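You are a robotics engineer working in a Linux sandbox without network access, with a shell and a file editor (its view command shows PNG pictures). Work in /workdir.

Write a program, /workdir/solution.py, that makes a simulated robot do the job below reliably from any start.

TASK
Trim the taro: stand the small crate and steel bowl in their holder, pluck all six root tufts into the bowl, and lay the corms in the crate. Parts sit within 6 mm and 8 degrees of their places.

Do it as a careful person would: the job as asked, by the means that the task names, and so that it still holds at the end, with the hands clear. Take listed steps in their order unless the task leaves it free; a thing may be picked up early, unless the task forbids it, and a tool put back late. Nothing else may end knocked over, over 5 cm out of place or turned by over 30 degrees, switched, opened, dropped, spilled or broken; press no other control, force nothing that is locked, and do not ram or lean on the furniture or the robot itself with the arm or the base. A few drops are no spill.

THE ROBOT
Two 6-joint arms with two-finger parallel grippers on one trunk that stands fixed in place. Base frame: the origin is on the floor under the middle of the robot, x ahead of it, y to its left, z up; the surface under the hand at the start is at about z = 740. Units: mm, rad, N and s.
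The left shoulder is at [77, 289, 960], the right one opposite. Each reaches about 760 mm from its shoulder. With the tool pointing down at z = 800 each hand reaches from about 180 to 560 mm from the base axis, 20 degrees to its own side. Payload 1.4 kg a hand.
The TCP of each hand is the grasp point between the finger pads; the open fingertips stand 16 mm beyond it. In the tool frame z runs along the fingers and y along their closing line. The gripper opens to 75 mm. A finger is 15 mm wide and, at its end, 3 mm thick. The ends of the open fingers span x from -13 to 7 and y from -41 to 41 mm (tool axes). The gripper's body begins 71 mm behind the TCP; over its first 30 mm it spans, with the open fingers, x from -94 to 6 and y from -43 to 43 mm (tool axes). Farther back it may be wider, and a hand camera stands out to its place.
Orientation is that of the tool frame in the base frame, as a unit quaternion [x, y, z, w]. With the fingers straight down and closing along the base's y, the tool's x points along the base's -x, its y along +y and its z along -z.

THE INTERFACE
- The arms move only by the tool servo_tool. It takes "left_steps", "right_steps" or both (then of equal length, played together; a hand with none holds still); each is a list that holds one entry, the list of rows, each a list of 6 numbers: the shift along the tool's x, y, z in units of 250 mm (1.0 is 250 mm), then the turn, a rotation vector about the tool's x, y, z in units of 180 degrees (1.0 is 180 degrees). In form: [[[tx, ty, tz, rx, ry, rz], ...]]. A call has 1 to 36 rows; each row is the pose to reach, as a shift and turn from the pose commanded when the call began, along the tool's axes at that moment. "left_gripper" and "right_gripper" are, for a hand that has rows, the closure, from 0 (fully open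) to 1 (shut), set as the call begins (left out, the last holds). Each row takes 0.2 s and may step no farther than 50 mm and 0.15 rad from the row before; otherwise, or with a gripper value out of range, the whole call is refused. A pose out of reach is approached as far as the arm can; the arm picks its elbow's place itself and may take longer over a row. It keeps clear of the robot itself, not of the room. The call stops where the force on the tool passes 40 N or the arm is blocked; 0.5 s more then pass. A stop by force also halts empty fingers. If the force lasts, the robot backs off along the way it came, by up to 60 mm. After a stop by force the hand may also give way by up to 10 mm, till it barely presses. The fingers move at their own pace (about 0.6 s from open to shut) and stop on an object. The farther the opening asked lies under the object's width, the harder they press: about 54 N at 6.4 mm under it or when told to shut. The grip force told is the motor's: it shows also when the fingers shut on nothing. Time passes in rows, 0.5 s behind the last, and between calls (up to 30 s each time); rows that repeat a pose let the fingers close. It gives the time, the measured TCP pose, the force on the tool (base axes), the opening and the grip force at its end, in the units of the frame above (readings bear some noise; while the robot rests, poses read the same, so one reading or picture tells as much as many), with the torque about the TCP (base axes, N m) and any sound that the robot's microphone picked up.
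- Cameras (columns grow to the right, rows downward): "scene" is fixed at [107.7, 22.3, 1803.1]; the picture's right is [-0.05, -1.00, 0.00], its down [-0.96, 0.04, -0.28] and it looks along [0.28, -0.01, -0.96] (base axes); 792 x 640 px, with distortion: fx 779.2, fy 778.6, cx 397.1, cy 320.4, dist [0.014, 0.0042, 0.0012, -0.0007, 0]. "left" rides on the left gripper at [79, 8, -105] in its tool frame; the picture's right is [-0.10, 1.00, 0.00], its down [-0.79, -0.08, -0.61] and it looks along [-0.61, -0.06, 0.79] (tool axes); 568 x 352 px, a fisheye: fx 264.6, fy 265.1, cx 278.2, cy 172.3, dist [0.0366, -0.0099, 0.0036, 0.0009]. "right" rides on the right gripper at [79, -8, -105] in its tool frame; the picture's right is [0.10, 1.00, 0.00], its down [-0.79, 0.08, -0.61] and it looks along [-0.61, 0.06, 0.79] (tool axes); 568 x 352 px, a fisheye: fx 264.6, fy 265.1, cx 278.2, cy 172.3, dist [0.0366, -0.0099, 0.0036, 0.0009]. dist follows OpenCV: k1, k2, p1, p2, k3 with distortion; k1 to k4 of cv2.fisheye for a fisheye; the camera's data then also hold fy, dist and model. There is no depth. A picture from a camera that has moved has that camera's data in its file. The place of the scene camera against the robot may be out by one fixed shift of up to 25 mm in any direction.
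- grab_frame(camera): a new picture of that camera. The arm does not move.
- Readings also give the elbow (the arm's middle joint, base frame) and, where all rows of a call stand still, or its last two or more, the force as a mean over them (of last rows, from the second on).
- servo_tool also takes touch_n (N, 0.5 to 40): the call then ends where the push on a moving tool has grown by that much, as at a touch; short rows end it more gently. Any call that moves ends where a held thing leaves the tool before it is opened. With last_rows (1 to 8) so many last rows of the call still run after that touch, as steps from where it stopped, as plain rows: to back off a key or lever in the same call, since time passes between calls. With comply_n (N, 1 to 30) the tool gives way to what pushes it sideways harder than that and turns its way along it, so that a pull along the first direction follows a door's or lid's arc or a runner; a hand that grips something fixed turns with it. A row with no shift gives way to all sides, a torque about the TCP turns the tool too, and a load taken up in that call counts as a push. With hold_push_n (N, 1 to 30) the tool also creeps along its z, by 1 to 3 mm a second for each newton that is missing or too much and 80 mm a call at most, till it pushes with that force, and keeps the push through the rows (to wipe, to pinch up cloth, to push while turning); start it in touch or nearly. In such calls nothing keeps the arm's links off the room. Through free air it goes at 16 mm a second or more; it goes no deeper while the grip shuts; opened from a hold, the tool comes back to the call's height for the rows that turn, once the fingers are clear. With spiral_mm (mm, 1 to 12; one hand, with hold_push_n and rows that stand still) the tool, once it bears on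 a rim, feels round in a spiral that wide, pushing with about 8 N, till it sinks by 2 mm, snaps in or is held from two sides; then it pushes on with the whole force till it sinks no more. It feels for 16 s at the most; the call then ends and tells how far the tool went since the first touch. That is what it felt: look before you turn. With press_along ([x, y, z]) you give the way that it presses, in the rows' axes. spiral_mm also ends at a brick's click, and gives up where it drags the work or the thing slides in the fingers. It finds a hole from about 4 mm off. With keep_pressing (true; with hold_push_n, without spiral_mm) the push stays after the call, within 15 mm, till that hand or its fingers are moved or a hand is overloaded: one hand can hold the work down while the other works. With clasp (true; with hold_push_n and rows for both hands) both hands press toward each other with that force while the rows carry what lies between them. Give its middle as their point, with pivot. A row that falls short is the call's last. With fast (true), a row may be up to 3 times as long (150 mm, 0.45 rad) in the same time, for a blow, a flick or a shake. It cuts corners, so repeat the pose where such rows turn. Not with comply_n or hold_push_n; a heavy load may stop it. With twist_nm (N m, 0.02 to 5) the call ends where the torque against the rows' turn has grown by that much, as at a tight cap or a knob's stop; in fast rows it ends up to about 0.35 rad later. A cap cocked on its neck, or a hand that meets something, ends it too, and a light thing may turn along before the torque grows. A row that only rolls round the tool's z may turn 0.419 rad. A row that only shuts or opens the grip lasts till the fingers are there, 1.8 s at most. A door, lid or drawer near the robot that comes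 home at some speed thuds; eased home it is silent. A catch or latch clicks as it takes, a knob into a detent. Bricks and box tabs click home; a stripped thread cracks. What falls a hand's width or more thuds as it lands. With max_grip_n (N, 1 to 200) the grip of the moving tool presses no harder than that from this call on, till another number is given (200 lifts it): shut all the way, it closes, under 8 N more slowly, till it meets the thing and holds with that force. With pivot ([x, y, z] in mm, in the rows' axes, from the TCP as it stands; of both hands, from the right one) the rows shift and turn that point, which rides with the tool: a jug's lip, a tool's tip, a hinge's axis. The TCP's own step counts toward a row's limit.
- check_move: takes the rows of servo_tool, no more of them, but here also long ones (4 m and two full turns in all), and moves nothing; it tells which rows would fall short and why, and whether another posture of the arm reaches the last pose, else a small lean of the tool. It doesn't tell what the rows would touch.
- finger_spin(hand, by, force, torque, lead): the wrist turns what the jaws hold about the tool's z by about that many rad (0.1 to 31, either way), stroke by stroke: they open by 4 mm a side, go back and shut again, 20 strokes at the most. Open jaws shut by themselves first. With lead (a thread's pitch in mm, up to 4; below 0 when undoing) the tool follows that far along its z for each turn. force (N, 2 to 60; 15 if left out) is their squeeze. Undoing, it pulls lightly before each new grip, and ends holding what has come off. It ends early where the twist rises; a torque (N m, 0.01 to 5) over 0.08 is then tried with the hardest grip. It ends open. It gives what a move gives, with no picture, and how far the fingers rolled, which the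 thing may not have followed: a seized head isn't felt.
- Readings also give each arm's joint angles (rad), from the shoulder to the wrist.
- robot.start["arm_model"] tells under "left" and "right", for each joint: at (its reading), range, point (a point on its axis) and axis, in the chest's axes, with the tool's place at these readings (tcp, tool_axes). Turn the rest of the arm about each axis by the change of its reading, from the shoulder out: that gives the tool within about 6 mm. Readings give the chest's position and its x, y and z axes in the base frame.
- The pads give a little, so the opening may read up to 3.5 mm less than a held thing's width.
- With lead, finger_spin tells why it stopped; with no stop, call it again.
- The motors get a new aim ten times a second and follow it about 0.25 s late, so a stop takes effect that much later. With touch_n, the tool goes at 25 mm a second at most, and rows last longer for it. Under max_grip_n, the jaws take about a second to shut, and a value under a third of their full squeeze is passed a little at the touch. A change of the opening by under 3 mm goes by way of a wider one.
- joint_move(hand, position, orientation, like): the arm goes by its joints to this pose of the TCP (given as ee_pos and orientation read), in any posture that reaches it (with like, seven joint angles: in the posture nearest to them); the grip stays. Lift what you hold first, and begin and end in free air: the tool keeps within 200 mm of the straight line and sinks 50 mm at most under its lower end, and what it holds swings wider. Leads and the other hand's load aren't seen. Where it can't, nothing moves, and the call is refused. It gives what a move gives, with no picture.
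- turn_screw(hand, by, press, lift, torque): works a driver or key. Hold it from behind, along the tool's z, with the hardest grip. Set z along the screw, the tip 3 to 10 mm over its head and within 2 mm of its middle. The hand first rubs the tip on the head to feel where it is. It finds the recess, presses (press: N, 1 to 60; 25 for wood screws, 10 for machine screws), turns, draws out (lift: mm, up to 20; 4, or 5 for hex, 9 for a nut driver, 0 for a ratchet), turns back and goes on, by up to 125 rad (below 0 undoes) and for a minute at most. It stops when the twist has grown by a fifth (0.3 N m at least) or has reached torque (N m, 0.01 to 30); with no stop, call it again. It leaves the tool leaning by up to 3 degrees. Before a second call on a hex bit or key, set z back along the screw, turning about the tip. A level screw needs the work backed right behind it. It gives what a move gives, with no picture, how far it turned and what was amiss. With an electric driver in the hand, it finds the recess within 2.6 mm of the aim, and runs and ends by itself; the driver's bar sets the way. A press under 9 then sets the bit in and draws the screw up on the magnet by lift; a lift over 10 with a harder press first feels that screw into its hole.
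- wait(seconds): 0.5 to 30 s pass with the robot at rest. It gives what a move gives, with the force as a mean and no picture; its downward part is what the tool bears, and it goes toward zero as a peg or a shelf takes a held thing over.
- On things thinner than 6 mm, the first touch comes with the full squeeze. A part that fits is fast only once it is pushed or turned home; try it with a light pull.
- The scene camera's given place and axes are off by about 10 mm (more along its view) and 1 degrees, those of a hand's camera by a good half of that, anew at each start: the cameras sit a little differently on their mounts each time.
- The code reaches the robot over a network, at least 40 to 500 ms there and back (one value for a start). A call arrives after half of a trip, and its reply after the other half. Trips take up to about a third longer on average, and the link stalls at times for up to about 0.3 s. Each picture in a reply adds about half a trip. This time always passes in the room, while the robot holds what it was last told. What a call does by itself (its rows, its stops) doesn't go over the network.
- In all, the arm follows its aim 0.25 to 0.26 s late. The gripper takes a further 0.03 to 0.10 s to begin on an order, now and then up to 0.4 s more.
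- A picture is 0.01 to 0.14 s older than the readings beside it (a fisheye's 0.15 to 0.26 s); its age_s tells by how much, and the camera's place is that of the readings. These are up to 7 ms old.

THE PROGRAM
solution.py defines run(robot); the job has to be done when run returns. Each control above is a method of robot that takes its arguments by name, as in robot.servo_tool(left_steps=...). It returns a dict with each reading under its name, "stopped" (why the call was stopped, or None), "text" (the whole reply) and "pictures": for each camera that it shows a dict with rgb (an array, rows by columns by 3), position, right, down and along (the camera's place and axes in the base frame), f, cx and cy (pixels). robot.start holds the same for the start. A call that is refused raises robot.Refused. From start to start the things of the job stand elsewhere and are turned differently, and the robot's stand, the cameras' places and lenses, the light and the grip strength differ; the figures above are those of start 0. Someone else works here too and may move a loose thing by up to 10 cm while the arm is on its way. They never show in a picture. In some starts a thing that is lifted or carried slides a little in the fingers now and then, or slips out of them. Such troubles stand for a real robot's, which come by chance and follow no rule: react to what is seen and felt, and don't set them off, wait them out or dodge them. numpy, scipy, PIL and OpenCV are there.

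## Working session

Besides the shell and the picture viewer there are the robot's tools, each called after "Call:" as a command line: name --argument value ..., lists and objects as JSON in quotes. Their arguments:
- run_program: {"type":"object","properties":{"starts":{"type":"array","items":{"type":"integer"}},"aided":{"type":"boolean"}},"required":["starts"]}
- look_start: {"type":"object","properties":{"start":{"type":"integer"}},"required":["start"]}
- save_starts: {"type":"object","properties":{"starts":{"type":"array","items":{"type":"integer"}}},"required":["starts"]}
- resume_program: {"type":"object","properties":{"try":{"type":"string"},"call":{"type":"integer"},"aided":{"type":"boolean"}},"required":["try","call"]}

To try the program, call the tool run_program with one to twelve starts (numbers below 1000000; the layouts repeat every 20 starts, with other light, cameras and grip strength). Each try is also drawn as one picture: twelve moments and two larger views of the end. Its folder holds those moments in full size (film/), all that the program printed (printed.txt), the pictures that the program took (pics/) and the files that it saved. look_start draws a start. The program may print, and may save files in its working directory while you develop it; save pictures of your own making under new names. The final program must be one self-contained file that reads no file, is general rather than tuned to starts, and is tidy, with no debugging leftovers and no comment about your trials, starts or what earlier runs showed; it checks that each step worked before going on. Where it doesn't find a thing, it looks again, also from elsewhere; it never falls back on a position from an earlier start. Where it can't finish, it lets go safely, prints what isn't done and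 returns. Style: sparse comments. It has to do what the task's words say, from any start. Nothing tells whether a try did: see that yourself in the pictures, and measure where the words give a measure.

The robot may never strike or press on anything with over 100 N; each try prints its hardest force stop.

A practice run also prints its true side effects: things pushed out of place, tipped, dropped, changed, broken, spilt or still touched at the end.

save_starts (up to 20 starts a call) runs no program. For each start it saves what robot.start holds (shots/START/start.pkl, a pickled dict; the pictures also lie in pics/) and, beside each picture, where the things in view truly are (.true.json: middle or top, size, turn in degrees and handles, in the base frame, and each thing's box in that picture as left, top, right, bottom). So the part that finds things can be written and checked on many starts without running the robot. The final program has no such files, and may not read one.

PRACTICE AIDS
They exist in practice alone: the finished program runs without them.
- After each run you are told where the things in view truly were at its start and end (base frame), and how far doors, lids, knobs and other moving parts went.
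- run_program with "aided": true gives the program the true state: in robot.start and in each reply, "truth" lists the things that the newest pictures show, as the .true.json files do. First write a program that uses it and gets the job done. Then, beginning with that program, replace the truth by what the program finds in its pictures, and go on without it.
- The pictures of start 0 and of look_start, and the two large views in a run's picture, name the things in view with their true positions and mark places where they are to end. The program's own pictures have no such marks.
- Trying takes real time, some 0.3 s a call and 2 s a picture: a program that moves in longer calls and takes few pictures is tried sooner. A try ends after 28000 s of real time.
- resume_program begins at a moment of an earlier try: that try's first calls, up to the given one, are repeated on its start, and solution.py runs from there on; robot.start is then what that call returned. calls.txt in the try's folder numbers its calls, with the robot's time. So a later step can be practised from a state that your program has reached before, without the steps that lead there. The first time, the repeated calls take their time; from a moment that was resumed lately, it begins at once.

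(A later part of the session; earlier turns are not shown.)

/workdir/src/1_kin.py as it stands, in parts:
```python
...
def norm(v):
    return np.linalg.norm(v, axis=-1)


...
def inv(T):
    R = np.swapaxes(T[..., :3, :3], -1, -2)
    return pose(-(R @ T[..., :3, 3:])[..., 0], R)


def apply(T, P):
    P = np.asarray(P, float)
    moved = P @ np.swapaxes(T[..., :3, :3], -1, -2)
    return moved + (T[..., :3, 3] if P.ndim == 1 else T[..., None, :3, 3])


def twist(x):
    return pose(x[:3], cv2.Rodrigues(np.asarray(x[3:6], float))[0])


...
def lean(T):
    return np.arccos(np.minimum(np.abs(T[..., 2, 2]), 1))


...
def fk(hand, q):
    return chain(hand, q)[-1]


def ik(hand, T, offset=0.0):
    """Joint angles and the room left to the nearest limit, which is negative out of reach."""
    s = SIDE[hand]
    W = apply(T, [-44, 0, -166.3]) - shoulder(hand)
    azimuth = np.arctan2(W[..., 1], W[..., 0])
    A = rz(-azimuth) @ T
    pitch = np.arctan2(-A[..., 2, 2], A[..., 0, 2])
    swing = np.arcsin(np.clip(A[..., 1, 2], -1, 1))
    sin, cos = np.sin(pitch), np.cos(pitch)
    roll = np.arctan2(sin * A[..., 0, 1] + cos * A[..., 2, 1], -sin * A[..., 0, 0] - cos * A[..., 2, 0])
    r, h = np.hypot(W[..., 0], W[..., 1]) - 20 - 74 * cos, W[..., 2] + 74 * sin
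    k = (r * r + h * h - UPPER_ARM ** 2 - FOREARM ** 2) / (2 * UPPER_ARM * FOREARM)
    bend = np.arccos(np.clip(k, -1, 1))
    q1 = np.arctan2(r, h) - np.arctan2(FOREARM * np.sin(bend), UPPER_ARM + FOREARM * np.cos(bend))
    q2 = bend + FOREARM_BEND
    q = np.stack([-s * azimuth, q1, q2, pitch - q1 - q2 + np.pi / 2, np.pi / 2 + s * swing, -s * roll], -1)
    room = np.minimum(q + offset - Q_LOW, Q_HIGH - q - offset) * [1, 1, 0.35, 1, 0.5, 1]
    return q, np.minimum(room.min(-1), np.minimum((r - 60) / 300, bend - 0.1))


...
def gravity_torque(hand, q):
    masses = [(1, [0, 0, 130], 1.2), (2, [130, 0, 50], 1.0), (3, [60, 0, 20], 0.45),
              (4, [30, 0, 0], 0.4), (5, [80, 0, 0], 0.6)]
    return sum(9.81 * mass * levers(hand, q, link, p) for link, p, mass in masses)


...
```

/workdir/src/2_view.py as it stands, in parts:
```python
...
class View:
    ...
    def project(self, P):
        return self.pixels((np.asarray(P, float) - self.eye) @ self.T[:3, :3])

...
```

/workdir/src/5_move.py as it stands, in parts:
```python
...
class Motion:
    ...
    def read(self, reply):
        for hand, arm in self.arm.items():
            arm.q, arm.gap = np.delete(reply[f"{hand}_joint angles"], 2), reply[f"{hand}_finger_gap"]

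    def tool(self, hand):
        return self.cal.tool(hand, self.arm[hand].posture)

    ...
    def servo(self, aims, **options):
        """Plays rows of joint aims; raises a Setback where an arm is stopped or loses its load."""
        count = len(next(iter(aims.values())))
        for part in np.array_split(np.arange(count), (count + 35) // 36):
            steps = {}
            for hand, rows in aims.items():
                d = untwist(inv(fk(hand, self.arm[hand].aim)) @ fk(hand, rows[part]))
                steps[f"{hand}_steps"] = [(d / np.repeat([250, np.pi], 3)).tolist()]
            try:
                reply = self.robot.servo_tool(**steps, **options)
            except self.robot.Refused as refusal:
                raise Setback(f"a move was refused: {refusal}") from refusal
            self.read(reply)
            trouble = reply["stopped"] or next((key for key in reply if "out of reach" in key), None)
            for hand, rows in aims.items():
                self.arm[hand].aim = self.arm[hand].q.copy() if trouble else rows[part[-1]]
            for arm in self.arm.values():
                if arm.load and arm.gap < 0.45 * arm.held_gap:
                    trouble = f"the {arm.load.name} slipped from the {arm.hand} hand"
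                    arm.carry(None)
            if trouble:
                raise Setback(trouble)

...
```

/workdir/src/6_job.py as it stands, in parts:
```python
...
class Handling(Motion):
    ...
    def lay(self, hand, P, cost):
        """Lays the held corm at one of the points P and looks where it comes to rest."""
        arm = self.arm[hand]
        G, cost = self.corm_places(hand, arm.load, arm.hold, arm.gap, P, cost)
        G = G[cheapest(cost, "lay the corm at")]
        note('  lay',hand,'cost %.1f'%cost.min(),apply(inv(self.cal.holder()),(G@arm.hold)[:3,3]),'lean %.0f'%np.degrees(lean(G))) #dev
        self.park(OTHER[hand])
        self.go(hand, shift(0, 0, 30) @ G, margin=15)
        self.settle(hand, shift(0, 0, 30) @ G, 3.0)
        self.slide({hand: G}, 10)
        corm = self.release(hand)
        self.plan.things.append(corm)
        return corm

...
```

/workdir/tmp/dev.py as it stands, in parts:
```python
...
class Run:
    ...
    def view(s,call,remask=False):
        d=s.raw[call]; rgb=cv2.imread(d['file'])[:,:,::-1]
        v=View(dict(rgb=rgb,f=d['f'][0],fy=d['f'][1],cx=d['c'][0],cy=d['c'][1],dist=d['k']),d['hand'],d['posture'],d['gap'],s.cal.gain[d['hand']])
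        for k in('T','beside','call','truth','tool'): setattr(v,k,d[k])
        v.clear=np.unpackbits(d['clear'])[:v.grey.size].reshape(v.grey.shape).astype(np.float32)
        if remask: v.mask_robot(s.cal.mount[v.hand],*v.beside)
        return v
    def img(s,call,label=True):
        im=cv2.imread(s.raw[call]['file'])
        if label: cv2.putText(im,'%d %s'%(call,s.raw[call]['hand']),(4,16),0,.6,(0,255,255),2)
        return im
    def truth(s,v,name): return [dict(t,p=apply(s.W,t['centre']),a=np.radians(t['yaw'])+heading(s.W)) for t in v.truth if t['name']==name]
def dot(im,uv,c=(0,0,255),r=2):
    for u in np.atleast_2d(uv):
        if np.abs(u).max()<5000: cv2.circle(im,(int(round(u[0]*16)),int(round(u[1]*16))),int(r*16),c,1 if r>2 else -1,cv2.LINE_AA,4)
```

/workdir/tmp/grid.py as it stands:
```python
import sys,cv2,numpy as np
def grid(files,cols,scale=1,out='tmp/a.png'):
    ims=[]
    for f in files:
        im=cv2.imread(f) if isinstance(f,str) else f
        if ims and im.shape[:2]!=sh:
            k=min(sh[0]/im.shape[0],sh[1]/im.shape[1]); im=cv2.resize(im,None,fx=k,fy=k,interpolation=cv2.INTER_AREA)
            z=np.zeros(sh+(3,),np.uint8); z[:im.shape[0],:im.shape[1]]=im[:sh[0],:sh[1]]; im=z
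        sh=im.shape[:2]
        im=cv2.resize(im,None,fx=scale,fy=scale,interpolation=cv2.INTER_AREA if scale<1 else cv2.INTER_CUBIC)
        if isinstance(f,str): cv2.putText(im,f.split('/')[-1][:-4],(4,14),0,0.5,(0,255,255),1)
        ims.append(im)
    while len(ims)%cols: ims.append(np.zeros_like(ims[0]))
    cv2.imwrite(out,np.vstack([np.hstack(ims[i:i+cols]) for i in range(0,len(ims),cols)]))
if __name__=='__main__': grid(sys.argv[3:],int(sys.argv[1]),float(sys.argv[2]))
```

View /workdir/tmp/a.png

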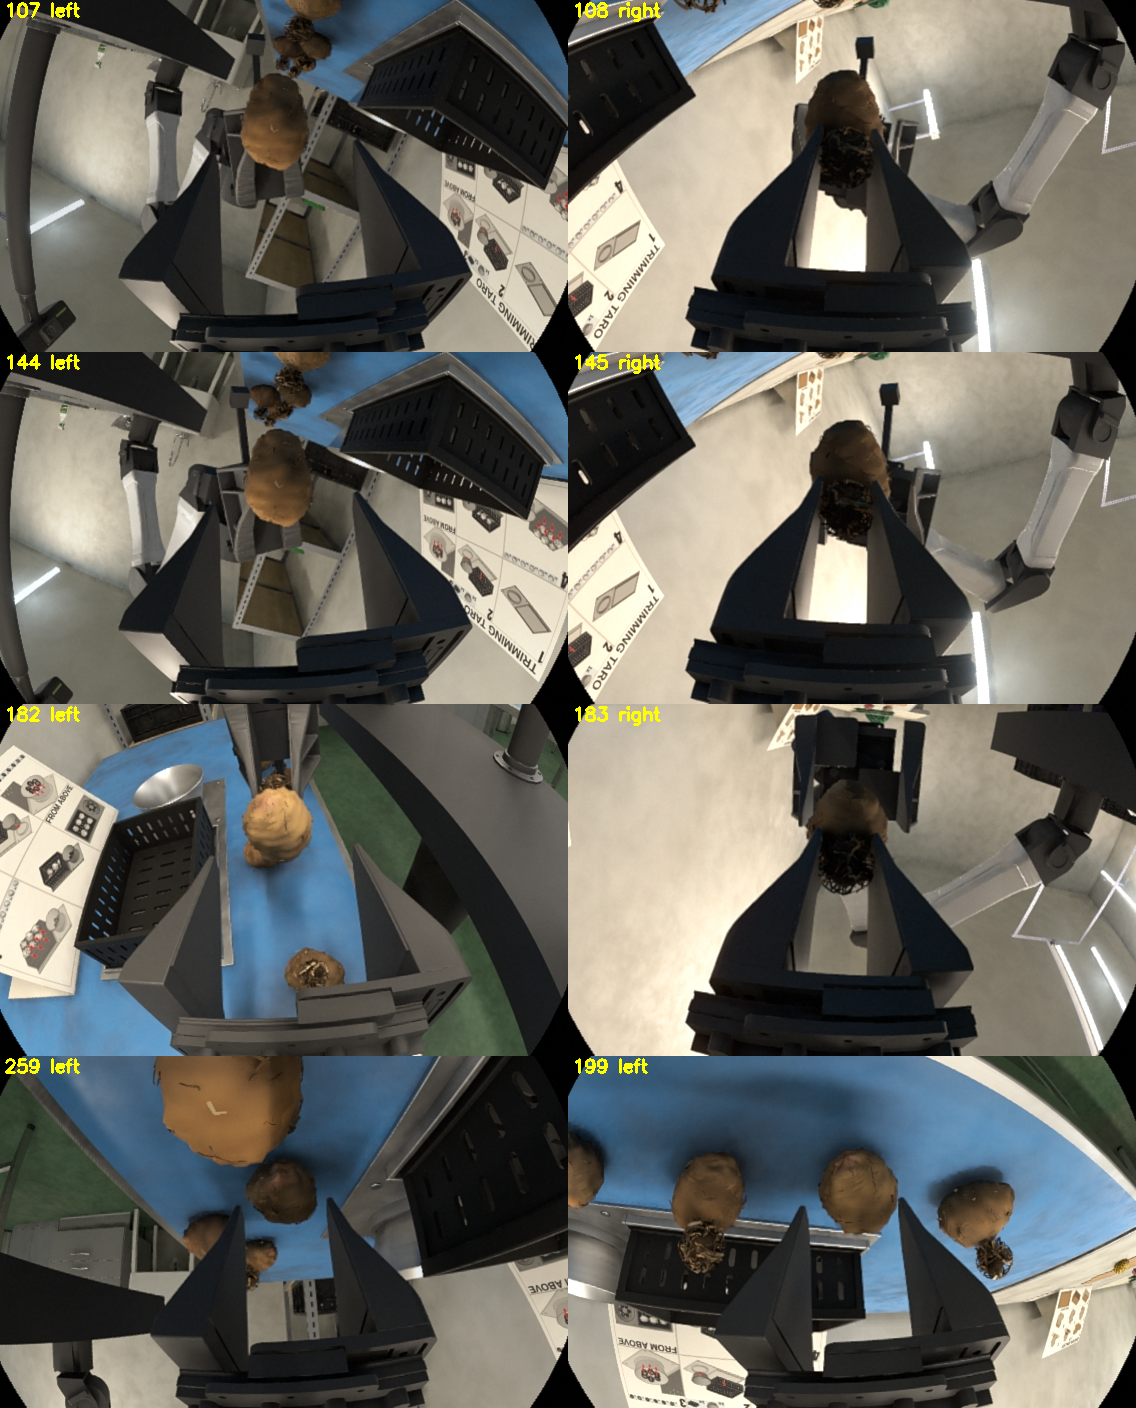

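```bash
cd /workdir && cat > tmp/a1.py <<'E'
exec(open('/workdir/tmp/dev.py').read())
def show(R,c):
    v=R.view(c); im=R.img(c).astype(np.float32)
    im*= (0.45+0.55*v.clear)[...,None]
    im=im.clip(0,255).astype(np.uint8)
    cs,_=cv2.findContours(v.brown.astype(np.uint8),cv2.RETR_LIST,cv2.CHAIN_APPROX_NONE); cv2.drawContours(im,cs,-1,(0,255,0),1)
    for t in R.truth(v,'taro corm'): dot(im,v.project(t['p']))
    return im
ims=[]
for run,cs in (('007_start0',(107,259,280,341)),('007_start1',(266,538)),('007_start10',(238,313,396,617,655,693,763)),('007_start7',(172,233))):
    R=Run(run); ims+=[show(R,c) for c in cs]
grid(ims,3,.9)
E
python tmp/a1.py
```

```text
(no output)
```

View /workdir/tmp/a.png

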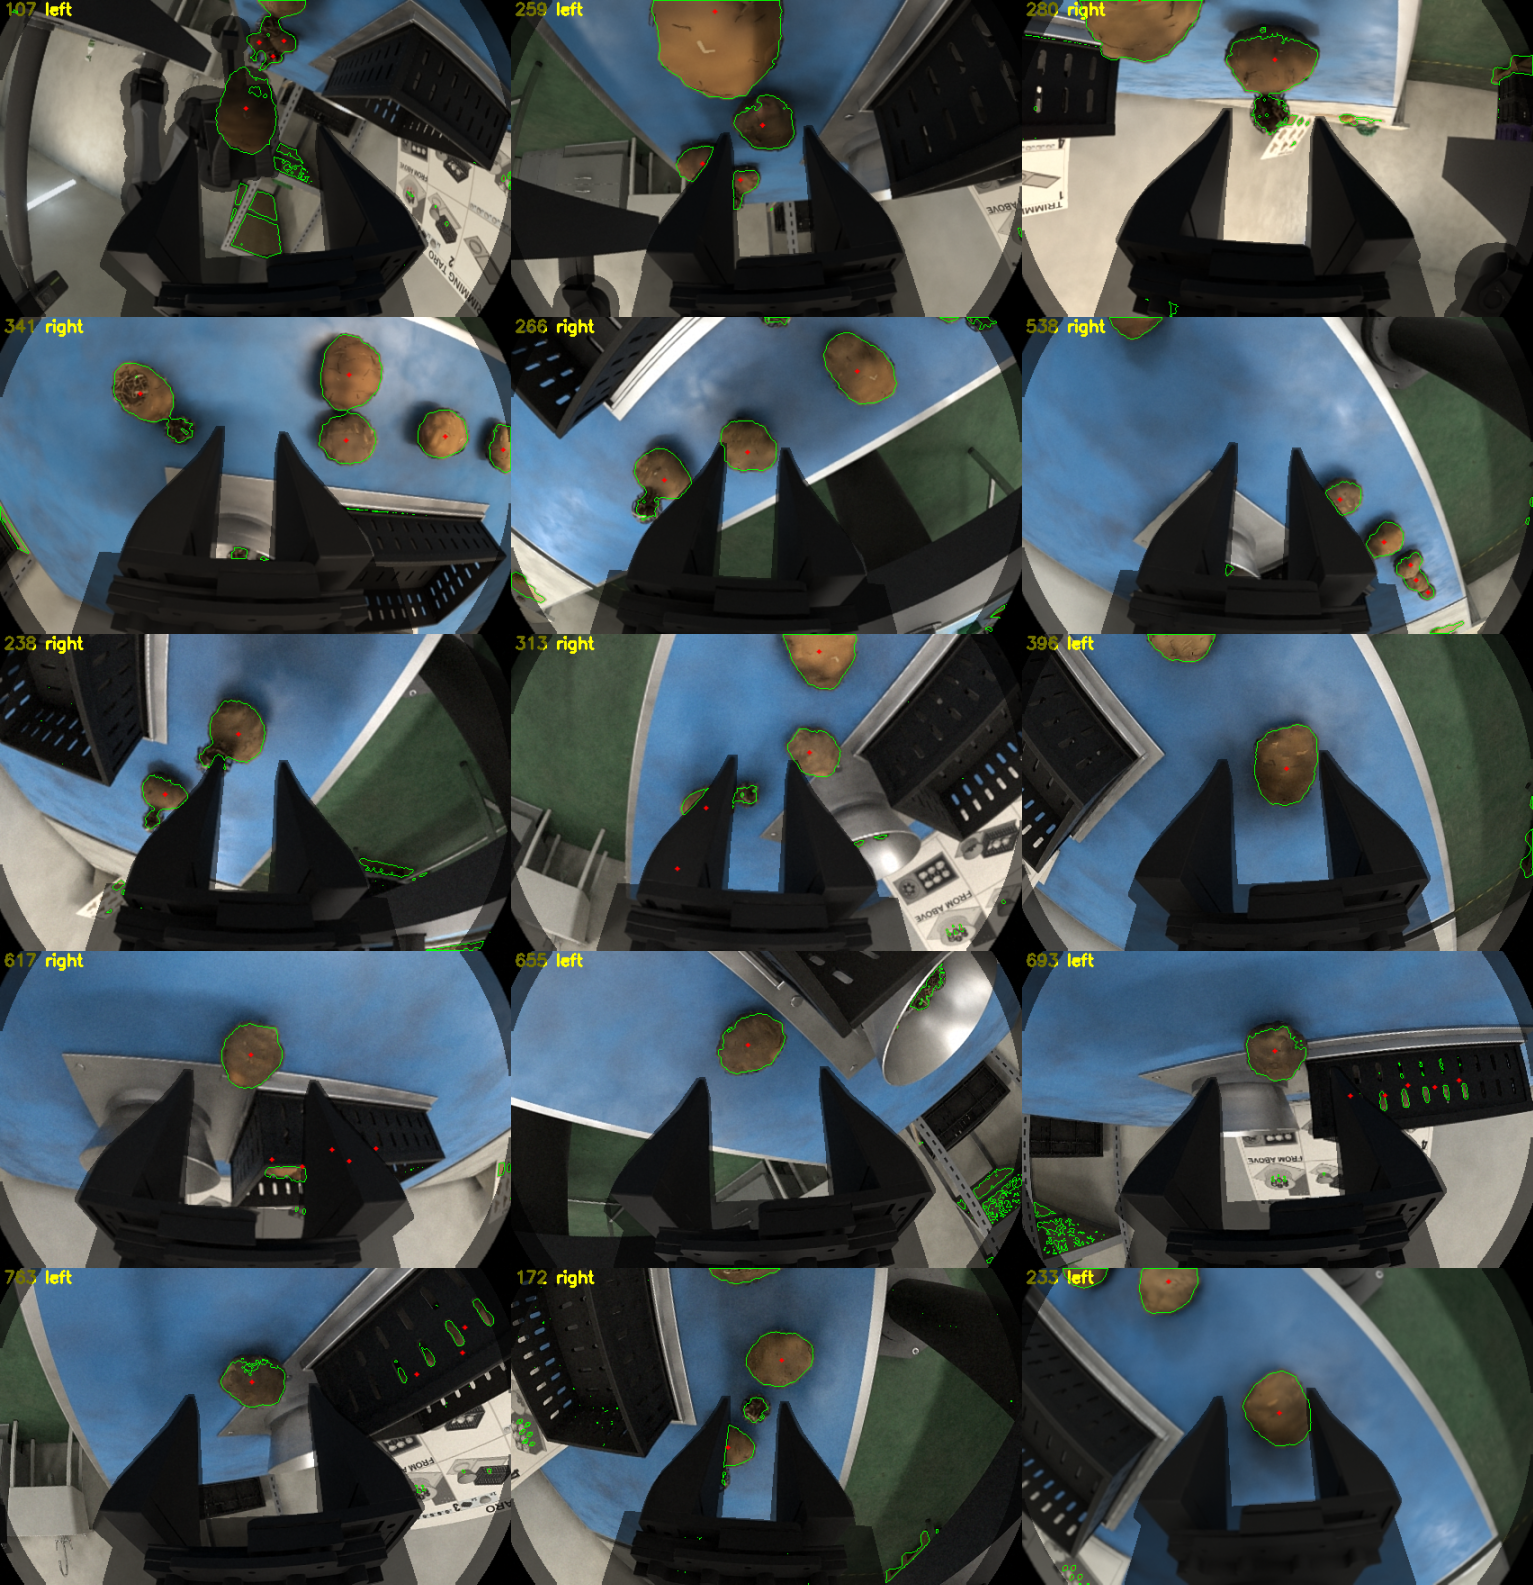

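```bash
cd /workdir && cat > tmp/tr.py <<'E'
exec(open('/workdir/tmp/dev.py').read())
run,a,b=sys.argv[1],int(sys.argv[2]),int(sys.argv[3])
R=Run(run)
for l in open(R.dir+'/dev.txt'):
    if l.startswith('[') and l[1].isdigit() and a<=int(l[1:].split()[0])<=b: print(l.rstrip()[:170])
for c in R.calls:
    if a<=c<=b and R.raw[c]['truth']:
        print(c,R.raw[c]['hand'],'tool',R.raw[c]['tool'][:3,3].round(),[(t['name'][5],apply(R.W,t['centre']).round().astype(int).tolist(),t['tilt']) for t in R.raw[c]['truth'] if t['name'] in('taro corm','root tuft') and not(t['name']=='root tuft' and t['centre'][2]<770 and t['centre'][0]>480)])
E
python tmp/tr.py 007_start0 322 345; python tmp/tr.py 007_start1 528 540
```

```text
[324 620s]   refit corm 1 share 0.65 [ 1.77 -1.02 -0.02]
[324 620s]   tuft score 0.63
[324 620s]     truth err corm [-0.2 -0.8 -0.3] yaw 8 tilt 5 tuft [ 0.4 -0.2 -1.9] yaw 8 tilt 5
[326 623s]   refit corm 1 share 0.70 [-0.24  0.93 -0.05]
[326 623s]   refit corm 2 share 0.65 [ 0.51  0.84 -0.39]
[326 623s]   tuft score 0.78
[326 623s]     truth err corm [ 0.4  0.  -0.7] yaw 8 tilt 5 tuft [-0.1  0.6 -2.5] yaw 8 tilt 5
[327 625s]     settle 0.8 -> 0.8 in 0
[328 626s]   shut right corm 23.4
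[329 628s]   meet cost 2.4 [340.  80. 875.] 1.4 1.5 0.5 0.25 -0.3 [ 0.12  0.41  2.14  0.48  0.3  -0.99]
[330 635s] SOUND heard pop
[333 640s]   held share 0.00 [0. 0. 0. 0. 0. 0.]
[333 640s]     truth err corm [  9.1  38.7 113.7] yaw -51 tilt 162 tuft [ 2.2  5.8 -2.8] yaw -2 tilt 91
[333 640s] SETBACK the corm does not hang where it should
[335 646s]   lay right cost 4.6 [-178. -120.   21.] lean 9
[337 654s]     settle 3.1 -> 1.2 in 1
[341 658s]   refit corm 1 share 0.00 [0. 0. 0.]
[341 658s] SETBACK the corm is not where it was
324 right tool [ 316. -216.  876.] [('c', [348, 192, 761], 162), ('c', [338, 77, 760], 162), ('c', [343, -14, 759], 168), ('c', [366, -109, 759], 176), ('c', [310, -191, 760], 5), ('t', [313, -187, 794], 5), ('c', [346, -282, 759], 28), ('t', [335, -273, 789], 28)]
326 right tool [ 316. -182.  840.] [('c', [348, 192, 761], 162), ('c', [338, 77, 760], 162), ('c', [343, -14, 759], 168), ('c', [366, -109, 759], 176), ('c', [310, -191, 760], 5), ('t', [313, -187, 794], 5), ('c', [346, -282, 759], 28), ('t', [335, -273, 789], 28)]
332 left tool [349. 172. 887.] [('c', [348, 192, 761], 162), ('c', [338, 77, 760], 162), ('c', [343, -14, 759], 168), ('c', [366, -109, 759], 176), ('c', [314, -119, 760], 166), ('t', [339, 78, 879], 91), ('c', [346, -282, 759], 28), ('t', [335, -273, 789], 28)]
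333 right tool [340.  81. 874.] [('c', [348, 192, 761], 162), ('c', [338, 77, 760], 162), ('c', [343, -14, 759], 168), ('c', [366, -109, 759], 176), ('c', [314, -119, 760], 166), ('t', [339, 78, 879], 91), ('c', [346, -282, 759], 28), ('t', [335, -273, 789], 28)]
341 right tool [ 355. -180.  831.] [('c', [348, 192, 761], 162), ('c', [338, 77, 760], 162), ('c', [343, -14, 759], 168), ('c', [366, -109, 759], 176), ('c', [314, -119, 760], 166), ('t', [380, -249, 751], 90), ('c', [346, -282, 759], 28), ('t', [335, -273, 789], 28)]
345 left tool [193. 132. 987.] [('c', [348, 192, 761], 162), ('c', [338, 77, 760], 162), ('c', [343, -14, 759], 168), ('c', [366, -109, 759], 176), ('c', [314, -119, 760], 166), ('t', [380, -249, 751], 90), ('c', [346, -282, 759], 28), ('t', [335, -273, 789], 28)]
[531 1146s]   held share 0.00 [0. 0. 0. 0. 0. 0.]
[531 1146s]     truth err corm [ 31.4 -13.  122.4] yaw -22 tilt 21 tuft [0.1 4.1 1.3] yaw 3 tilt 88
[531 1146s] SETBACK the corm does not hang where it should
[533 1152s]   lay right cost 4.8 [-178. -208.   21.] lean 0
[534 1159s]     settle 2.0 -> 2.0 in 0
[538 1164s]   refit corm 1 share 0.00 [0. 0. 0.]
[538 1164s] SETBACK the corm is not where it was
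530 left tool [418.  87. 904.] [('c', [389, 127, 760], 159), ('c', [379, 47, 760], 21), ('c', [386, -61, 760], 165), ('c', [389, -173, 760], 142), ('c', [385, -418, 760], 5), ('t', [403, -2, 879], 88), ('c', [388, 244, 759], 159)]
531 right tool [401.  -1. 878.] [('c', [389, 127, 760], 159), ('c', [379, 47, 760], 21), ('c', [386, -61, 760], 165), ('c', [389, -173, 760], 142), ('c', [385, -418, 760], 5), ('t', [403, -2, 879], 88), ('c', [388, 244, 759], 159)]
538 right tool [ 385. -287.  831.] [('c', [389, 127, 760], 159), ('c', [379, 47, 760], 21), ('c', [386, -61, 760], 165), ('c', [389, -173, 760], 142), ('c', [385, -418, 760], 5), ('t', [461, -263, 755], 17), ('c', [388, 244, 759], 159)]
```

```bash
cd /workdir && for r in runs/007_*; do echo == $r; grep -E "SOUND|shut|meet|parted" $r/dev.txt | awk '{printf "%s ", ($3=="SOUND")? "<"$5$6$7 $1">" : ($3=="shut")? substr($4,1,1)$6 : $3=="meet"?"M":"P\n"}'; echo; done; cat > tmp/a2.py <<'E'
exec(open('/workdir/tmp/dev.py').read())
for run in ('007_start0','007_start1','007_start7','007_start10'):
    R=Run(run)
    for i,(n,kw,rep) in enumerate(R.log):
        if 'heard' in rep: 
            k=[k for k in kw if 'steps' in k]
            if len(k)==1: print(run,i+1,rep['heard'],k,len(kw[k[0]][0]),[l for l in rep if l not in R.log[0][2]])
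E
python tmp/a2.py
```

```text
== runs/007_start0
l5.6 r4.2 r23.8 M r24.5 M r24.8 M l40.6 <pop[187> P
 r23.8 M l41.6 <pop[218> P
 r22.8 M l36.8 <pop[247> P
 r25.2 M l44.1 <pop[311> P
 r23.4 M <pop[330> r27.3 r24.5 M l40.9 <pop[393> P
 l40.6 l43.0 r42.3 l43.0 l41.3 r40.2 
== runs/007_start1
l5.7 l5.7 r4.8 r23.7 M r23.8 M l41.7 <pop[231> P
 <pop[252> r23.7 M r25.9 r24.8 M l44.5 <pop[319> P
 r22.9 M l40.9 <pop[345> P
 r24.1 M r22.8 M r24.1 M r24.0 M l40.0 <pop[507> P
 r23.6 <pop[527> M r21.9 r40.9 l37.2 r39.4 r41.5 l43.4 r42.1 
== runs/007_start10
l5.7 l5.7 r2.6 r23.4 M l43.4 <pop[202> P
 r23.7 M r25.2 M l40.6 <pop[279> P
 <pop[300> r21.8 M r23.1 r23.1 M l45.5 <pop[385> P
 r24.7 M r24.2 M l40.3 <pop[484> P
 r23.1 M l46.8 <pop[510> P
 l43.7 l40.0 r42.9 l41.6 l40.0 l36.9 
== runs/007_start7
l5.8 l5.8 r4.9 <pop[159> r23.5 M r24.1 r23.1 M l45.7 <pop[223> P
 r24.0 M r24.0 M r24.3 M l41.1 <pop[337> P
 r21.6 M r21.9 M r22.8 M l36.7 <pop[432> P
 r22.8 M l40.1 <pop[459> P
 r23.0 M r23.1 M r22.1 M <pop[587> r23.5 M r23.6 l39.6 l41.0 r41.0 r36.9 r41.3 l44.5 
007_start0 330 pop ['right_steps'] 25 ['heard']
007_start1 252 pop ['right_steps'] 1 ['left_mean force', 'right_mean force', 'heard']
007_start1 527 pop ['right_steps'] 4 ['heard']
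007_start7 159 pop ['right_steps'] 1 ['left_mean force', 'right_mean force', 'heard']
007_start7 587 pop ['right_steps'] 1 ['left_mean force', 'right_mean force', 'heard']
007_start10 300 pop ['right_steps'] 1 ['left_mean force', 'right_mean force', 'heard']
```

```bash
cd /workdir && cat > tmp/a2.py <<'E'
exec(open('/workdir/tmp/dev.py').read())
def post(rep,hand,aim=None):
    q=np.delete(rep[hand+'_joint angles'],2); return q,np.zeros(6),gravity_torque(hand,q)
for run in ('007_start0','007_start1','007_start7','007_start10'):
    R=Run(run); print(run)
    for l in open(R.dir+'/dev.txt'):
        if 'shut right corm 2' in l:
            c=int(l[1:].split()[0]); v=max(k for k in R.calls if k<c); tr=R.raw[v]['truth']
            T=R.cal.tool('right',post(R.log[c-2][2],'right')); T2=R.cal.tool('right',post(R.log[c-1][2],'right'))
            t=min((t for t in tr if t['name']=='root tuft'),key=lambda t:norm(apply(R.W,t['centre'])-T[:3,3]))
            k=min((t for t in tr if t['name']=='taro corm'),key=lambda k:norm(np.subtract(k['centre'],t['centre'])))
            pop=[i-c+1 for i in range(c-1,c+4) if 'heard' in R.log[i][2]]
            print(c,k['size'][0],'tuft',apply(inv(T)@R.W,t['centre']).round(1),'corm',apply(inv(T)@R.W,k['centre']).round(1),'lean %.0f'%np.degrees(lean(T)),'gap',l.split()[-1],'dF',np.subtract(R.log[c-1][2]['right_ft_force'],R.log[c-2][2]['right_ft_force']).round(1),'POP%s'%pop if pop else '')
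E
python tmp/a2.py
```

```text
007_start0
103 65.0 tuft [-1.5 -1.7  3. ] corm [-2.6 -2.8 37. ] lean 0 gap 23.8 dF [0.7 0.5 1.8] 
140 65.0 tuft [-1.  -0.   3.1] corm [-0.3  3.3 37. ] lean 9 gap 24.5 dF [ 0.  -0.7 -1.4] 
178 55.0 tuft [-2.7 -0.6 -0.1] corm [-0.6  2.  32.6] lean 17 gap 24.8 dF [-1.4  0.4 -0.5] 
209 65.0 tuft [-0.4 -1.1  3.1] corm [-1.8 -2.8 37.1] lean 1 gap 23.8 dF [-3.2  0.3  1.3] 
239 52.0 tuft [-3.4 -1.7  4.9] corm [-5.5  2.1 35.7] lean 18 gap 22.8 dF [-1.2  0.   0.8] 
303 61.0 tuft [-5.4  0.5  5.2] corm [30.6 -0.2 12.8] lean 60 gap 25.2 dF [ 1.3  0.7 -2. ] 
328 58.0 tuft [-2.1 -0.3  0.5] corm [-1.9  0.2 34.9] lean 9 gap 23.4 dF [ 1.4 -0.4 -0.5] POP[2]
385 63.0 tuft [-2.6 -1.4  5. ] corm [-8.  -5.7 37.4] lean 17 gap 24.5 dF [-0.1  0.5 -1.2] 
007_start1
184 65.0 tuft [-2.5 -0.6  2.2] corm [-3.5 -1.5 36.2] lean 0 gap 23.7 dF [1.2 0.8 0. ] 
222 65.0 tuft [-2.4  0.5  3.8] corm [-3.6 -0.1 37.8] lean 0 gap 23.8 dF [0.5 2.  1.7] 
252 55.0 tuft [-3.4 -3.   0.5] corm [-7.5  2.5 32.7] lean 8 gap 23.7 dF [-0.5  0.5  1.5] POP[0]
311 61.0 tuft [-6.3 -1.3  1. ] corm [26.1  6.6 16.3] lean 60 gap 24.8 dF [ 0.2  0.2 -0.2] 
336 52.0 tuft [-4.3 -1.   7.6] corm [ 1.7 -4.5 38.1] lean 17 gap 22.9 dF [0.4 0.7 0.9] 
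364 63.0 tuft [-5.2  0.6  2.1] corm [-9.1 -3.8 34.7] lean 17 gap 24.1 dF [-0.1  0.4  1.2] 
398 63.0 tuft [-3.8 -0.3  3.3] corm [ 2.8  0.5 36.4] lean 0 gap 22.8 dF [ 1.5 -0.5  1.8] 
432 63.0 tuft [-4.3  0.7  2.8] corm [ 2.3 -0.  35.9] lean 0 gap 24.1 dF [ 1.9 -0.1  0.8] 
498 63.0 tuft [-2.8  1.1  4.6] corm [ 3.7 -1.3 37.6] lean 0 gap 24.0 dF [2.6 0.5 0.9] 
526 58.0 tuft [-0.6 -1.2 -0.2] corm [-7.  -1.6 33.7] lean 9 gap 23.6 dF [-1.3  1.5  0.7] POP[1]
007_start7
159 55.0 tuft [-2.4 -1.9  0.3] corm [-5.5  3.8 32.6] lean 9 gap 23.5 dF [0.9 0.4 1.2] POP[0]
215 61.0 tuft [-7.1  1.3 -2.5] corm [25.1 -1.4 15.4] lean 60 gap 23.1 dF [-1.9 -3.9  0.7] 
259 65.0 tuft [-0.4  0.3  3.1] corm [-1.3 -0.9 37.1] lean 0 gap 24.0 dF [-2.8 -2.   0.8] 
295 65.0 tuft [-2.9  2.4  2.5] corm [-3.9  1.6 36.5] lean 0 gap 24.0 dF [-2.3 -1.6  1.4] 
329 65.0 tuft [-3.1 -0.5  2.3] corm [-2.9  3.2 36.1] lean 9 gap 24.3 dF [1.1 1.  1.5] 
354 52.0 tuft [-5.7 -0.7  8. ] corm [-14.8   3.8  37.6] lean 9 gap 21.6 dF [ 1.   1.  -1.8] 
390 52.0 tuft [-2.4 -2.8  5.4] corm [-9.9  3.3 35.1] lean 9 gap 21.9 dF [ 0.  -0.1  0.9] 
424 52.0 tuft [-7.1  3.   7. ] corm [-5.3 -8.3 36. ] lean 9 gap 22.8 dF [0.8 0.6 1.4] 
451 63.0 tuft [-4.3  1.9  4.2] corm [ 0.5 -3.1 36.9] lean 17 gap 22.8 dF [ 0.   1.  -0.4] 
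480 58.0 tuft [-2.8  3.1  0.2] corm [-2.7  4.4 34.7] lean 8 gap 23.0 dF [0.8 0.4 1.8] 
514 58.0 tuft [-3.6  0.4  1. ] corm [-12.    0.1  34.5] lean 9 gap 23.1 dF [-0.1 -0.7  1.5] 
551 58.0 tuft [-2.4  1.   2.5] corm [-7.   0.4 36.1] lean 9 gap 22.1 dF [-0.4 -0.7  1.7] 
587 58.0 tuft [-2.6  0.   1. ] corm [-15.1   1.6  33.1] lean 17 gap 23.5 dF [ 1.4 -0.7  0. ] POP[0]
007_start10
193 65.0 tuft [-3.8 -1.7  2.8] corm [-5.1 -2.5 36.8] lean 0 gap 23.4 dF [ 1.1 -0.1 -0.4] 
226 55.0 tuft [-4.4  0.3  2.5] corm [-0.4  1.7 35.2] lean 17 gap 23.7 dF [ 4.6  2.3 -1. ] 
270 55.0 tuft [-4.3 -0.1  5. ] corm [25.6  0.5 18.7] lean 51 gap 25.2 dF [ 1.5  1.2 -0.7] 
300 52.0 tuft [-4.1 -0.4  5.3] corm [-5.7 -2.  36.2] lean 26 gap 21.8 dF [-1.5 -0.6 -0.9] POP[0]
377 61.0 tuft [-7.1 -3.2  3.5] corm [26.6 -4.  17.9] lean 60 gap 23.1 dF [ 0.4 -0.1  0. ] 
424 63.0 tuft [-2.7  1.9  2.2] corm [-4.8 -2.8 35. ] lean 17 gap 24.7 dF [ 1.9 -0.2  2.6] 
476 63.0 tuft [-2.3 -1.6  4. ] corm [-8.9 -1.4 37. ] lean 0 gap 24.2 dF [-1.   0.2  1. ] 
502 58.0 tuft [-4.7  2.6  3. ] corm [ 0.8  2.  37. ] lean 0 gap 23.1 dF [-2.1  0.5  0. ] 
```

```bash
cd /workdir && for s in 1 7 10; do echo == $s; sed -n '2,/SEAT bowl/p' runs/007_start$s/dev.txt | grep -v "survey" | cut -c1-150 | awk '/SETBACK the crate does not sit/{print; exit} {print}'; done
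```

```text
== 1
[40 76s] SEAT crate
[40 76s]   wall grip crate cost 2.3 True lean 23
[42 89s]   refit crate 1 share 0.99 [ 5.41 -0.93  0.63]
[42 89s]     truth err crate [ 5.5 -1.2 -0.8] yaw 0 tilt 0
[42 89s]   wall grip crate cost 2.3 True lean 23
[44 94s]   refit crate 1 share 0.03 [0.84 0.05 0.  ]
[44 94s] SETBACK the crate is not where it was
[58 120s] SEAT crate
[58 120s]   wall grip crate cost 2.3 True lean 23
[60 126s]   refit crate 1 share 0.99 [ 8.17 -3.34  1.26]
[60 126s]     truth err crate [ 8.1 -3.   1.4] yaw -0 tilt 0
[60 126s]   wall grip crate cost 2.3 True lean 23
[62 130s]   refit crate 1 share 0.60 [-3.29 -8.24  0.17]
[62 130s]   refit crate 2 share 0.66 [-0.38  0.02  0.71]
[62 130s]     truth err crate [ 7.7 -3.   2.1] yaw -0 tilt 0
[67 138s]     settle 3.1 -> 2.0 in 4
[68 140s]   shut left crate 5.7
[73 149s]     settle 4.6 -> 1.1 in 3
[76 154s]   hover share 0.58 change [-2.84  4.74 -2.99 -0.05  0.   -0.02] off [-1.94  4.89 -1.6  -0.04  0.   -0.02]
[76 154s]     truth err crate [ 0.2  2.5 -0.1] yaw -2 tilt 0
[80 161s]     settle 9.5 -> 8.6 in 4
[82 161s]   hover share 0.56 change [-1.46 -1.03 -0.39 -0.01  0.   -0.02] off [-2.46  3.15 -8.41  0.01  0.   -0.01]
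[82 161s]     truth err crate [-0.4  1.9  1.1] yaw -3 tilt 3
[86 168s]     settle 9.5 -> 2.1 in 4
[88 168s]   hover share 0.57 change [-0.94  0.2  -1.83 -0.02  0.   -0.  ] off [-3.63  0.62 -2.84 -0.02  0.01 -0.  ]
[88 168s]     truth err crate [-0.2  2.3 -0.3] yaw -3 tilt 3
[92 174s]     settle 3.9 -> 3.4 in 4
[94 174s]   hover share 0.55 change [-0.83 -1.16  0.12  0.    0.   -0.01] off [-3.69  0.3  -0.46 -0.    0.   -0.  ]
[94 174s]     truth err crate [-0.7  2.3  0. ] yaw -3 tilt 4
[96 180s]   down [ 4.17 -0.13 12.26 -0.   -0.02 -0.01]
[102 192s]   seated? share 0.72 [ 8.37 -1.73  7.64] lean 2.3 askew 1.1
[102 192s]     truth err crate [ 1.9 -0.4  2.1] yaw 0 tilt 3
[102 192s] SETBACK the crate does not sit in its place
== 7
[40 68s] SEAT crate
[40 68s]   wall grip crate cost 2.7 True lean 34
[42 81s]   refit crate 1 share 0.94 [ 1.15 -0.27 -0.53]
[42 81s]     truth err crate [ 1.1  0.6 -1.4] yaw -0 tilt 0
[42 81s]   wall grip crate cost 2.7 True lean 34
[44 84s]   refit crate 1 share 0.93 [-0.51  0.43 -0.01]
[44 84s]   refit crate 2 share 0.93 [-0.41  0.23  0.55]
[44 84s]     truth err crate [ 0.7  0.9 -0.8] yaw -0 tilt 0
[47 88s]     settle 2.0 -> 0.6 in 2
[48 89s]   shut left crate 5.8
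[52 99s]     settle 4.7 -> 0.9 in 2
[55 102s]   hover share 0.54 change [-1.04  1.21 -0.55 -0.01 -0.04 -0.02] off [-0.11  1.11 -0.71 -0.01 -0.04 -0.02]
[55 102s]     truth err crate [ 0.5  2.4 -2.2] yaw -1 tilt 1
[59 107s]     settle 5.2 -> 4.0 in 4
[61 107s]   hover share 0.66 change [-1.16  0.95 -2.38 -0.01 -0.03 -0.01] off [-4.85  0.24 -4.62 -0.01 -0.03 -0.01]
[61 107s]     truth err crate [-2.9  2.6 -4.1] yaw -2 tilt 2
[65 112s]     settle 9.7 -> 14.5 in 4
[67 112s]   hover share 0.82 change [ 1.52 -4.89  2.16  0.01  0.04  0.01] off [ -5.75  -1.87 -11.49   0.01   0.05   0.01]
[67 112s]     truth err crate [ 0.1 -2.2 -3. ] yaw -1 tilt 4
[71 118s]     settle 9.1 -> 4.5 in 4
[73 118s]   hover share 0.81 change [0.69 3.41 1.12 0.   0.02 0.01] off [ 3.82  3.63  5.69 -0.    0.01  0.02]
[73 118s]     truth err crate [ 1.1  1.7 -1.8] yaw -0 tilt 1
[75 122s]   down [ 5.75 -0.92  5.09 -0.01 -0.02 -0.  ]
[81 131s]   seated? share 0.81 [ 5.07 -3.08  4.04] lean 1.6 askew 0.7
[81 131s]     truth err crate [ 2.  -1.2 -1.5] yaw -0 tilt 3
[81 131s] SETBACK the crate does not sit in its place
== 10
[40 63s] SEAT crate
[40 63s]   wall grip crate cost 3.0 True lean 34
[42 75s]   refit crate 1 share 0.96 [-1.17 -1.93 -0.51]
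[42 75s]     truth err crate [ 0.1 -1.2 -2. ] yaw 0 tilt 0
[42 75s]   wall grip crate cost 3.0 True lean 34
[44 78s]   refit crate 1 share 0.97 [ 0.46  3.06 -0.42]
[44 78s]   refit crate 2 share 0.80 [ 0.25  0.12 -0.4 ]
[44 78s]     truth err crate [ 0.3 -1.1 -2.4] yaw 0 tilt 0
[47 82s]     settle 3.5 -> 1.2 in 2
[48 83s]   shut left crate 5.7
[54 94s]     settle 5.4 -> 2.5 in 4
[57 97s]   hover share 0.72 change [-2.63  1.81 -2.39  0.   -0.03  0.01] off [-5.75  1.1  -3.89  0.01 -0.01  0.01]
[57 97s]     truth err crate [-4.3  1.8 -2.4] yaw 0 tilt 1
[61 102s]     settle 7.9 -> 2.9 in 4
[63 102s]   hover share 0.87 change [ 7.32  1.41  0.46 -0.01  0.03 -0.  ] off [ 5.95  0.25 -2.55 -0.    0.03 -0.01]
[63 102s]     truth err crate [ 2.2  1.3 -3.1] yaw -0 tilt 1
[67 108s]     settle 9.2 -> 22.9 in 4
[69 108s]   hover share 0.84 change [-2.36 -2.79 -0.44  0.   -0.   -0.  ] off [13.95 -9.19 19.15 -0.01 -0.05 -0.  ]
[69 108s]     truth err crate [ 2.2  1.3 -2.4] yaw -0 tilt 3
[72 112s]     settle 22.6 -> 0.8 in 3
[74 112s]   hover share 0.64 change [-1.62  0.15 -1.08 -0.01 -0.01 -0.01] off [-2.01 -0.12  0.03 -0.01 -0.01 -0.01]
[74 112s]     truth err crate [-0.4  0.4 -2.5] yaw -0 tilt 0
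[76 116s]   down [ 6.13 -1.32  4.96 -0.01 -0.02 -0.  ]
[82 125s]   seated? share 0.87 [ 6.52 -1.93  3.56] lean 2.3 askew 0.2
[82 125s]     truth err crate [ 2.1 -0.3 -2. ] yaw -0 tilt 3
[82 125s] SETBACK the crate does not sit in its place
```

```bash
cd /workdir && cat > tmp/aims.py <<'E'
exec(open('/workdir/tmp/dev.py').read())
def aims(R,hand):
    q=np.delete(R.D['start'][hand+'_joint angles'],2); T=fk(hand,q); out={}
    for i,(n,kw,rep) in enumerate(R.log):
        if n!='servo_tool': continue
        if hand+'_steps' in kw:
            r=np.array(kw[hand+'_steps'][0][-1])*np.repeat([250,np.pi],3); T=T@twist(r)
            q=np.delete(rep[hand+'_joint angles'],2)
            if rep['stopped'] or any('out of reach' in k for k in rep): T=fk(hand,q)
            out[i+1]=(ik(hand,T)[0],q,rep,len(kw[hand+'_steps'][0]))
    return out
if __name__=='__main__':
    R=Run(sys.argv[1]); hand=sys.argv[2]; a,b=int(sys.argv[3]),int(sys.argv[4]); last=None
    for c,(aim,q,rep,n) in aims(R,hand).items():
        if a<=c<=b:
            if last is None: last=(aim,q); print('q',q)
            f=lambda v:' '.join('%4.0f'%x for x in v*1000)
            print(c,n,'daim',f(aim-last[0]),'| dq',f(q-last[1]),'| aim-q',f(aim-q),'| F',np.round(rep[hand+'_ft_force']),rep[hand+'_finger_gap'])
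            last=(aim,q)
E
python tmp/aims.py 007_start10 left 48 77;python tmp/aims.py 007_start7 left 48 76
```

```text
q [-0.32  1.13  0.88  0.5   1.47 -0.16]
48 1 daim    0    0    0    0    0    0 | dq    0    0    0    0    0    0 | aim-q   -3   14   -3    0    3   -6 | F [-6. -3.  0.] 5.7
49 5 daim   10  -71  -37   33  -35   27 | dq    5  -15  -28   42  -10    2 | aim-q    2  -42  -12   -8  -22   19 | F [ 2.  2. -3.] 5.7
50 17 daim  672  -83  209  -89  332  471 | dq  676 -133  216  -75  317  473 | aim-q   -2    8  -19  -22   -7   17 | F [-3.  1. -0.] 5.7
51 3 daim   -8   12  -15    8    0    0 | dq   -4   16    0    0   -1    3 | aim-q   -6    5  -34  -14   -6   14 | F [-5.  1. -2.] 5.7
52 3 daim   -3   -0  -20   16    2   -7 | dq   -7   -2  -23   12    0   -1 | aim-q   -3    7  -30  -10   -4    8 | F [-5.  2. -1.] 5.7
53 3 daim   10    3    0    6    2   -3 | dq    6    4   -5    5    7   -4 | aim-q    1    6  -25   -9   -9    9 | F [-3.  0. -2.] 5.7
54 3 daim    4    2   -0    5  -16    0 | dq    5    5   -7   19   -6   -2 | aim-q    1    3  -18  -23  -19   11 | F [-2.  2. -2.] 5.7
58 3 daim  -12   25  -28   25  -18   -8 | dq   -5   17  -12   11  -17   -1 | aim-q   -7   11  -34   -9  -21    5 | F [-3.  1. -2.] 5.7
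59 3 daim   -7   15  -25   25    0   -5 | dq   -9   23  -42   31   -3   -4 | aim-q   -5    3  -17  -15  -18    4 | F [-5.  2. -1.] 5.7
60 3 daim   10   -0  -29   20   13    0 | dq    5    5  -28   21    1   -2 | aim-q    0   -2  -18  -16   -6    6 | F [-6.  2. -2.] 5.7
61 3 daim    0    0  -28    9    2    0 | dq    2    9  -35   14    7    0 | aim-q   -2  -11  -11  -22  -11    6 | F [-2.  0. -1.] 5.7
64 3 daim   17  -41   30  -37   25   21 | dq   17  -14   19  -23   21   11 | aim-q   -2  -38   -0  -36   -7   15 | F [ 6. -2. -3.] 5.7
65 3 daim   -7  -25   25  -27   -0   -0 | dq   -5  -30   27  -28    2    0 | aim-q   -4  -33   -2  -35   -9   15 | F [ 4. -2. -2.] 5.7
66 3 daim   -1  -25   25  -30    0    0 | dq    0  -24   21  -26    0    0 | aim-q   -5  -34    2  -39   -9   15 | F [ 4. -2. -3.] 5.7
67 3 daim   -1   -4   25  -14    0    0 | dq    0   -5   21  -14    2    0 | aim-q   -5  -33    6  -39  -11   15 | F [ 5. -2. -2.] 5.7
70 3 daim   -9   -0   25   -6  -18   -6 | dq   -7   -4   45  -19   -9   -2 | aim-q   -7  -29  -14  -26  -20   11 | F [ 6. -2. -3.] 5.7
71 3 daim   -2    0   23    7   -0   -2 | dq   -3   -2    5    3   -4    0 | aim-q   -6  -27    4  -22  -16    9 | F [ 5. -2. -2.] 5.7
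72 3 daim   -0    0   15    0    0   -3 | dq    0    0   12    6    0    0 | aim-q   -6  -27    7  -28  -16    6 | F [ 4. -1. -2.] 5.7
75 6 daim   17   70  -59    7   23   16 | dq    8   37  -31    0   13    5 | aim-q    2    6  -21  -21   -7   17 | F [-4.  1. -1.] 5.7
76 6 daim   -8   20   33    8    7  -16 | dq   -5    5    7  -23   -2   -3 | aim-q   -1   21    5   10    3    4 | F [1. 0. 2.] 5.7
77 1 daim    0    0    0    0    0    0 | dq    0   -1    2    0    0    0 | aim-q   -1   22    3   10    3    4 | F [ 0. -0. -0.] 25.5
q [0.23 0.92 1.25 0.62 2.06 0.8 ]
48 1 daim    0    0    0    0    0    0 | dq    0    0    0    0    0    0 | aim-q   -4    9   -7    2   -6    4 | F [-1.  0.  0.] 5.8
49 4 daim   12  -63  -40   65   38   -8 | dq    5  -28  -24   56    9    0 | aim-q    4  -25  -23   12   22   -4 | F [-5.  1. -4.] 5.8
50 27 daim  358  154 -247   71 -1009 -1781 | dq  358  131 -274  118 -979 -1775 | aim-q    3   -2    5  -35   -8  -10 | F [-3.  2. -0.] 5.8
51 3 daim    2    3    8   -1    0   -7 | dq    2    2   21  -14    0    0 | aim-q    3   -1   -9  -23   -8  -16 | F [-2.  1. -2.] 5.8
52 3 daim    1   -0  -25   11   -1   -1 | dq    0    3  -18   11    0    0 | aim-q    4   -4  -16  -23   -9  -18 | F [ 2. -2. -1.] 5.8
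56 3 daim    0   25  -30   25   -5   35 | dq    0   25  -36   28   -7   19 | aim-q    4   -4  -10  -26   -7   -2 | F [ 2. -1. -2.] 5.8
57 3 daim   -0   16  -36   29   -0    9 | dq    2   10  -21   19    0    9 | aim-q    2    2  -25  -15   -7   -2 | F [-5.  4. -3.] 5.8
58 3 daim   -8   11  -25   25    0    0 | dq   -6   13  -28   26    0    1 | aim-q   -0    1  -22  -16   -7   -3 | F [-6.  3. -1.] 5.8
59 3 daim    0    3  -25   12   -2  -13 | dq    2    3  -23   11    0    0 | aim-q   -2    1  -24  -16   -9  -16 | F [-5.  3. -3.] 5.8
62 3 daim   -6   25  -25   25   -4   26 | dq   -3   18  -14   14   -6   16 | aim-q   -6    8  -35   -5   -7   -6 | F [-6.  2. -2.] 5.8
63 3 daim   -3   25  -25   25    0   -0 | dq   -4   27  -49   29   -7   -3 | aim-q   -4    6  -11   -9   -0   -3 | F [-7.  3. -2.] 5.8
64 3 daim    0   12  -35   25    9    0 | dq    0    9  -19   14    0    0 | aim-q   -4    8  -26    2    9   -3 | F [-4.  1. -0.] 5.8
65 3 daim   -0    7  -25   25    5   -0 | dq    0    5  -12   14    2    0 | aim-q   -4   10  -39   13   12   -3 | F [-6.  3. -2.] 5.8
68 3 daim   -3  -49   43  -37   10  -35 | dq   -2   -5   14  -14    7  -21 | aim-q   -6  -34  -10  -10   15  -17 | F [ 6. -5. -3.] 5.8
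69 3 daim   -1  -25   30  -37    3   -9 | dq   -1  -26   24  -19   11  -14 | aim-q   -6  -33   -4  -28    6  -12 | F [-1.  0. -2.] 5.8
70 3 daim   -0  -25   25  -22  -19   13 | dq   -2  -19   19  -16   -4    5 | aim-q   -4  -39    2  -34   -8   -4 | F [ 5. -3. -2.] 5.8
71 3 daim    0  -10   25   -9   -6    0 | dq    0  -25   46  -26    0    2 | aim-q   -4  -24  -19  -17  -14   -6 | F [ 5. -4. -1.] 5.8
74 8 daim   20   28   94 -101   24  -17 | dq   12   -1   73  -87    7   -9 | aim-q    4    5    2  -31    3  -14 | F [ 1. -0.  0.] 5.8
75 5 daim    0   20   15   17  -13   14 | dq    2    0   16  -18    4   -4 | aim-q    2   25    1    5  -14    5 | F [-0.  0.  3.] 5.8
76 1 daim    0    0    0    0    0    0 | dq    0   -2   17   -7    0    4 | aim-q    2   27  -16   12  -14    1 | F [0. 1. 1.] 25.7
```

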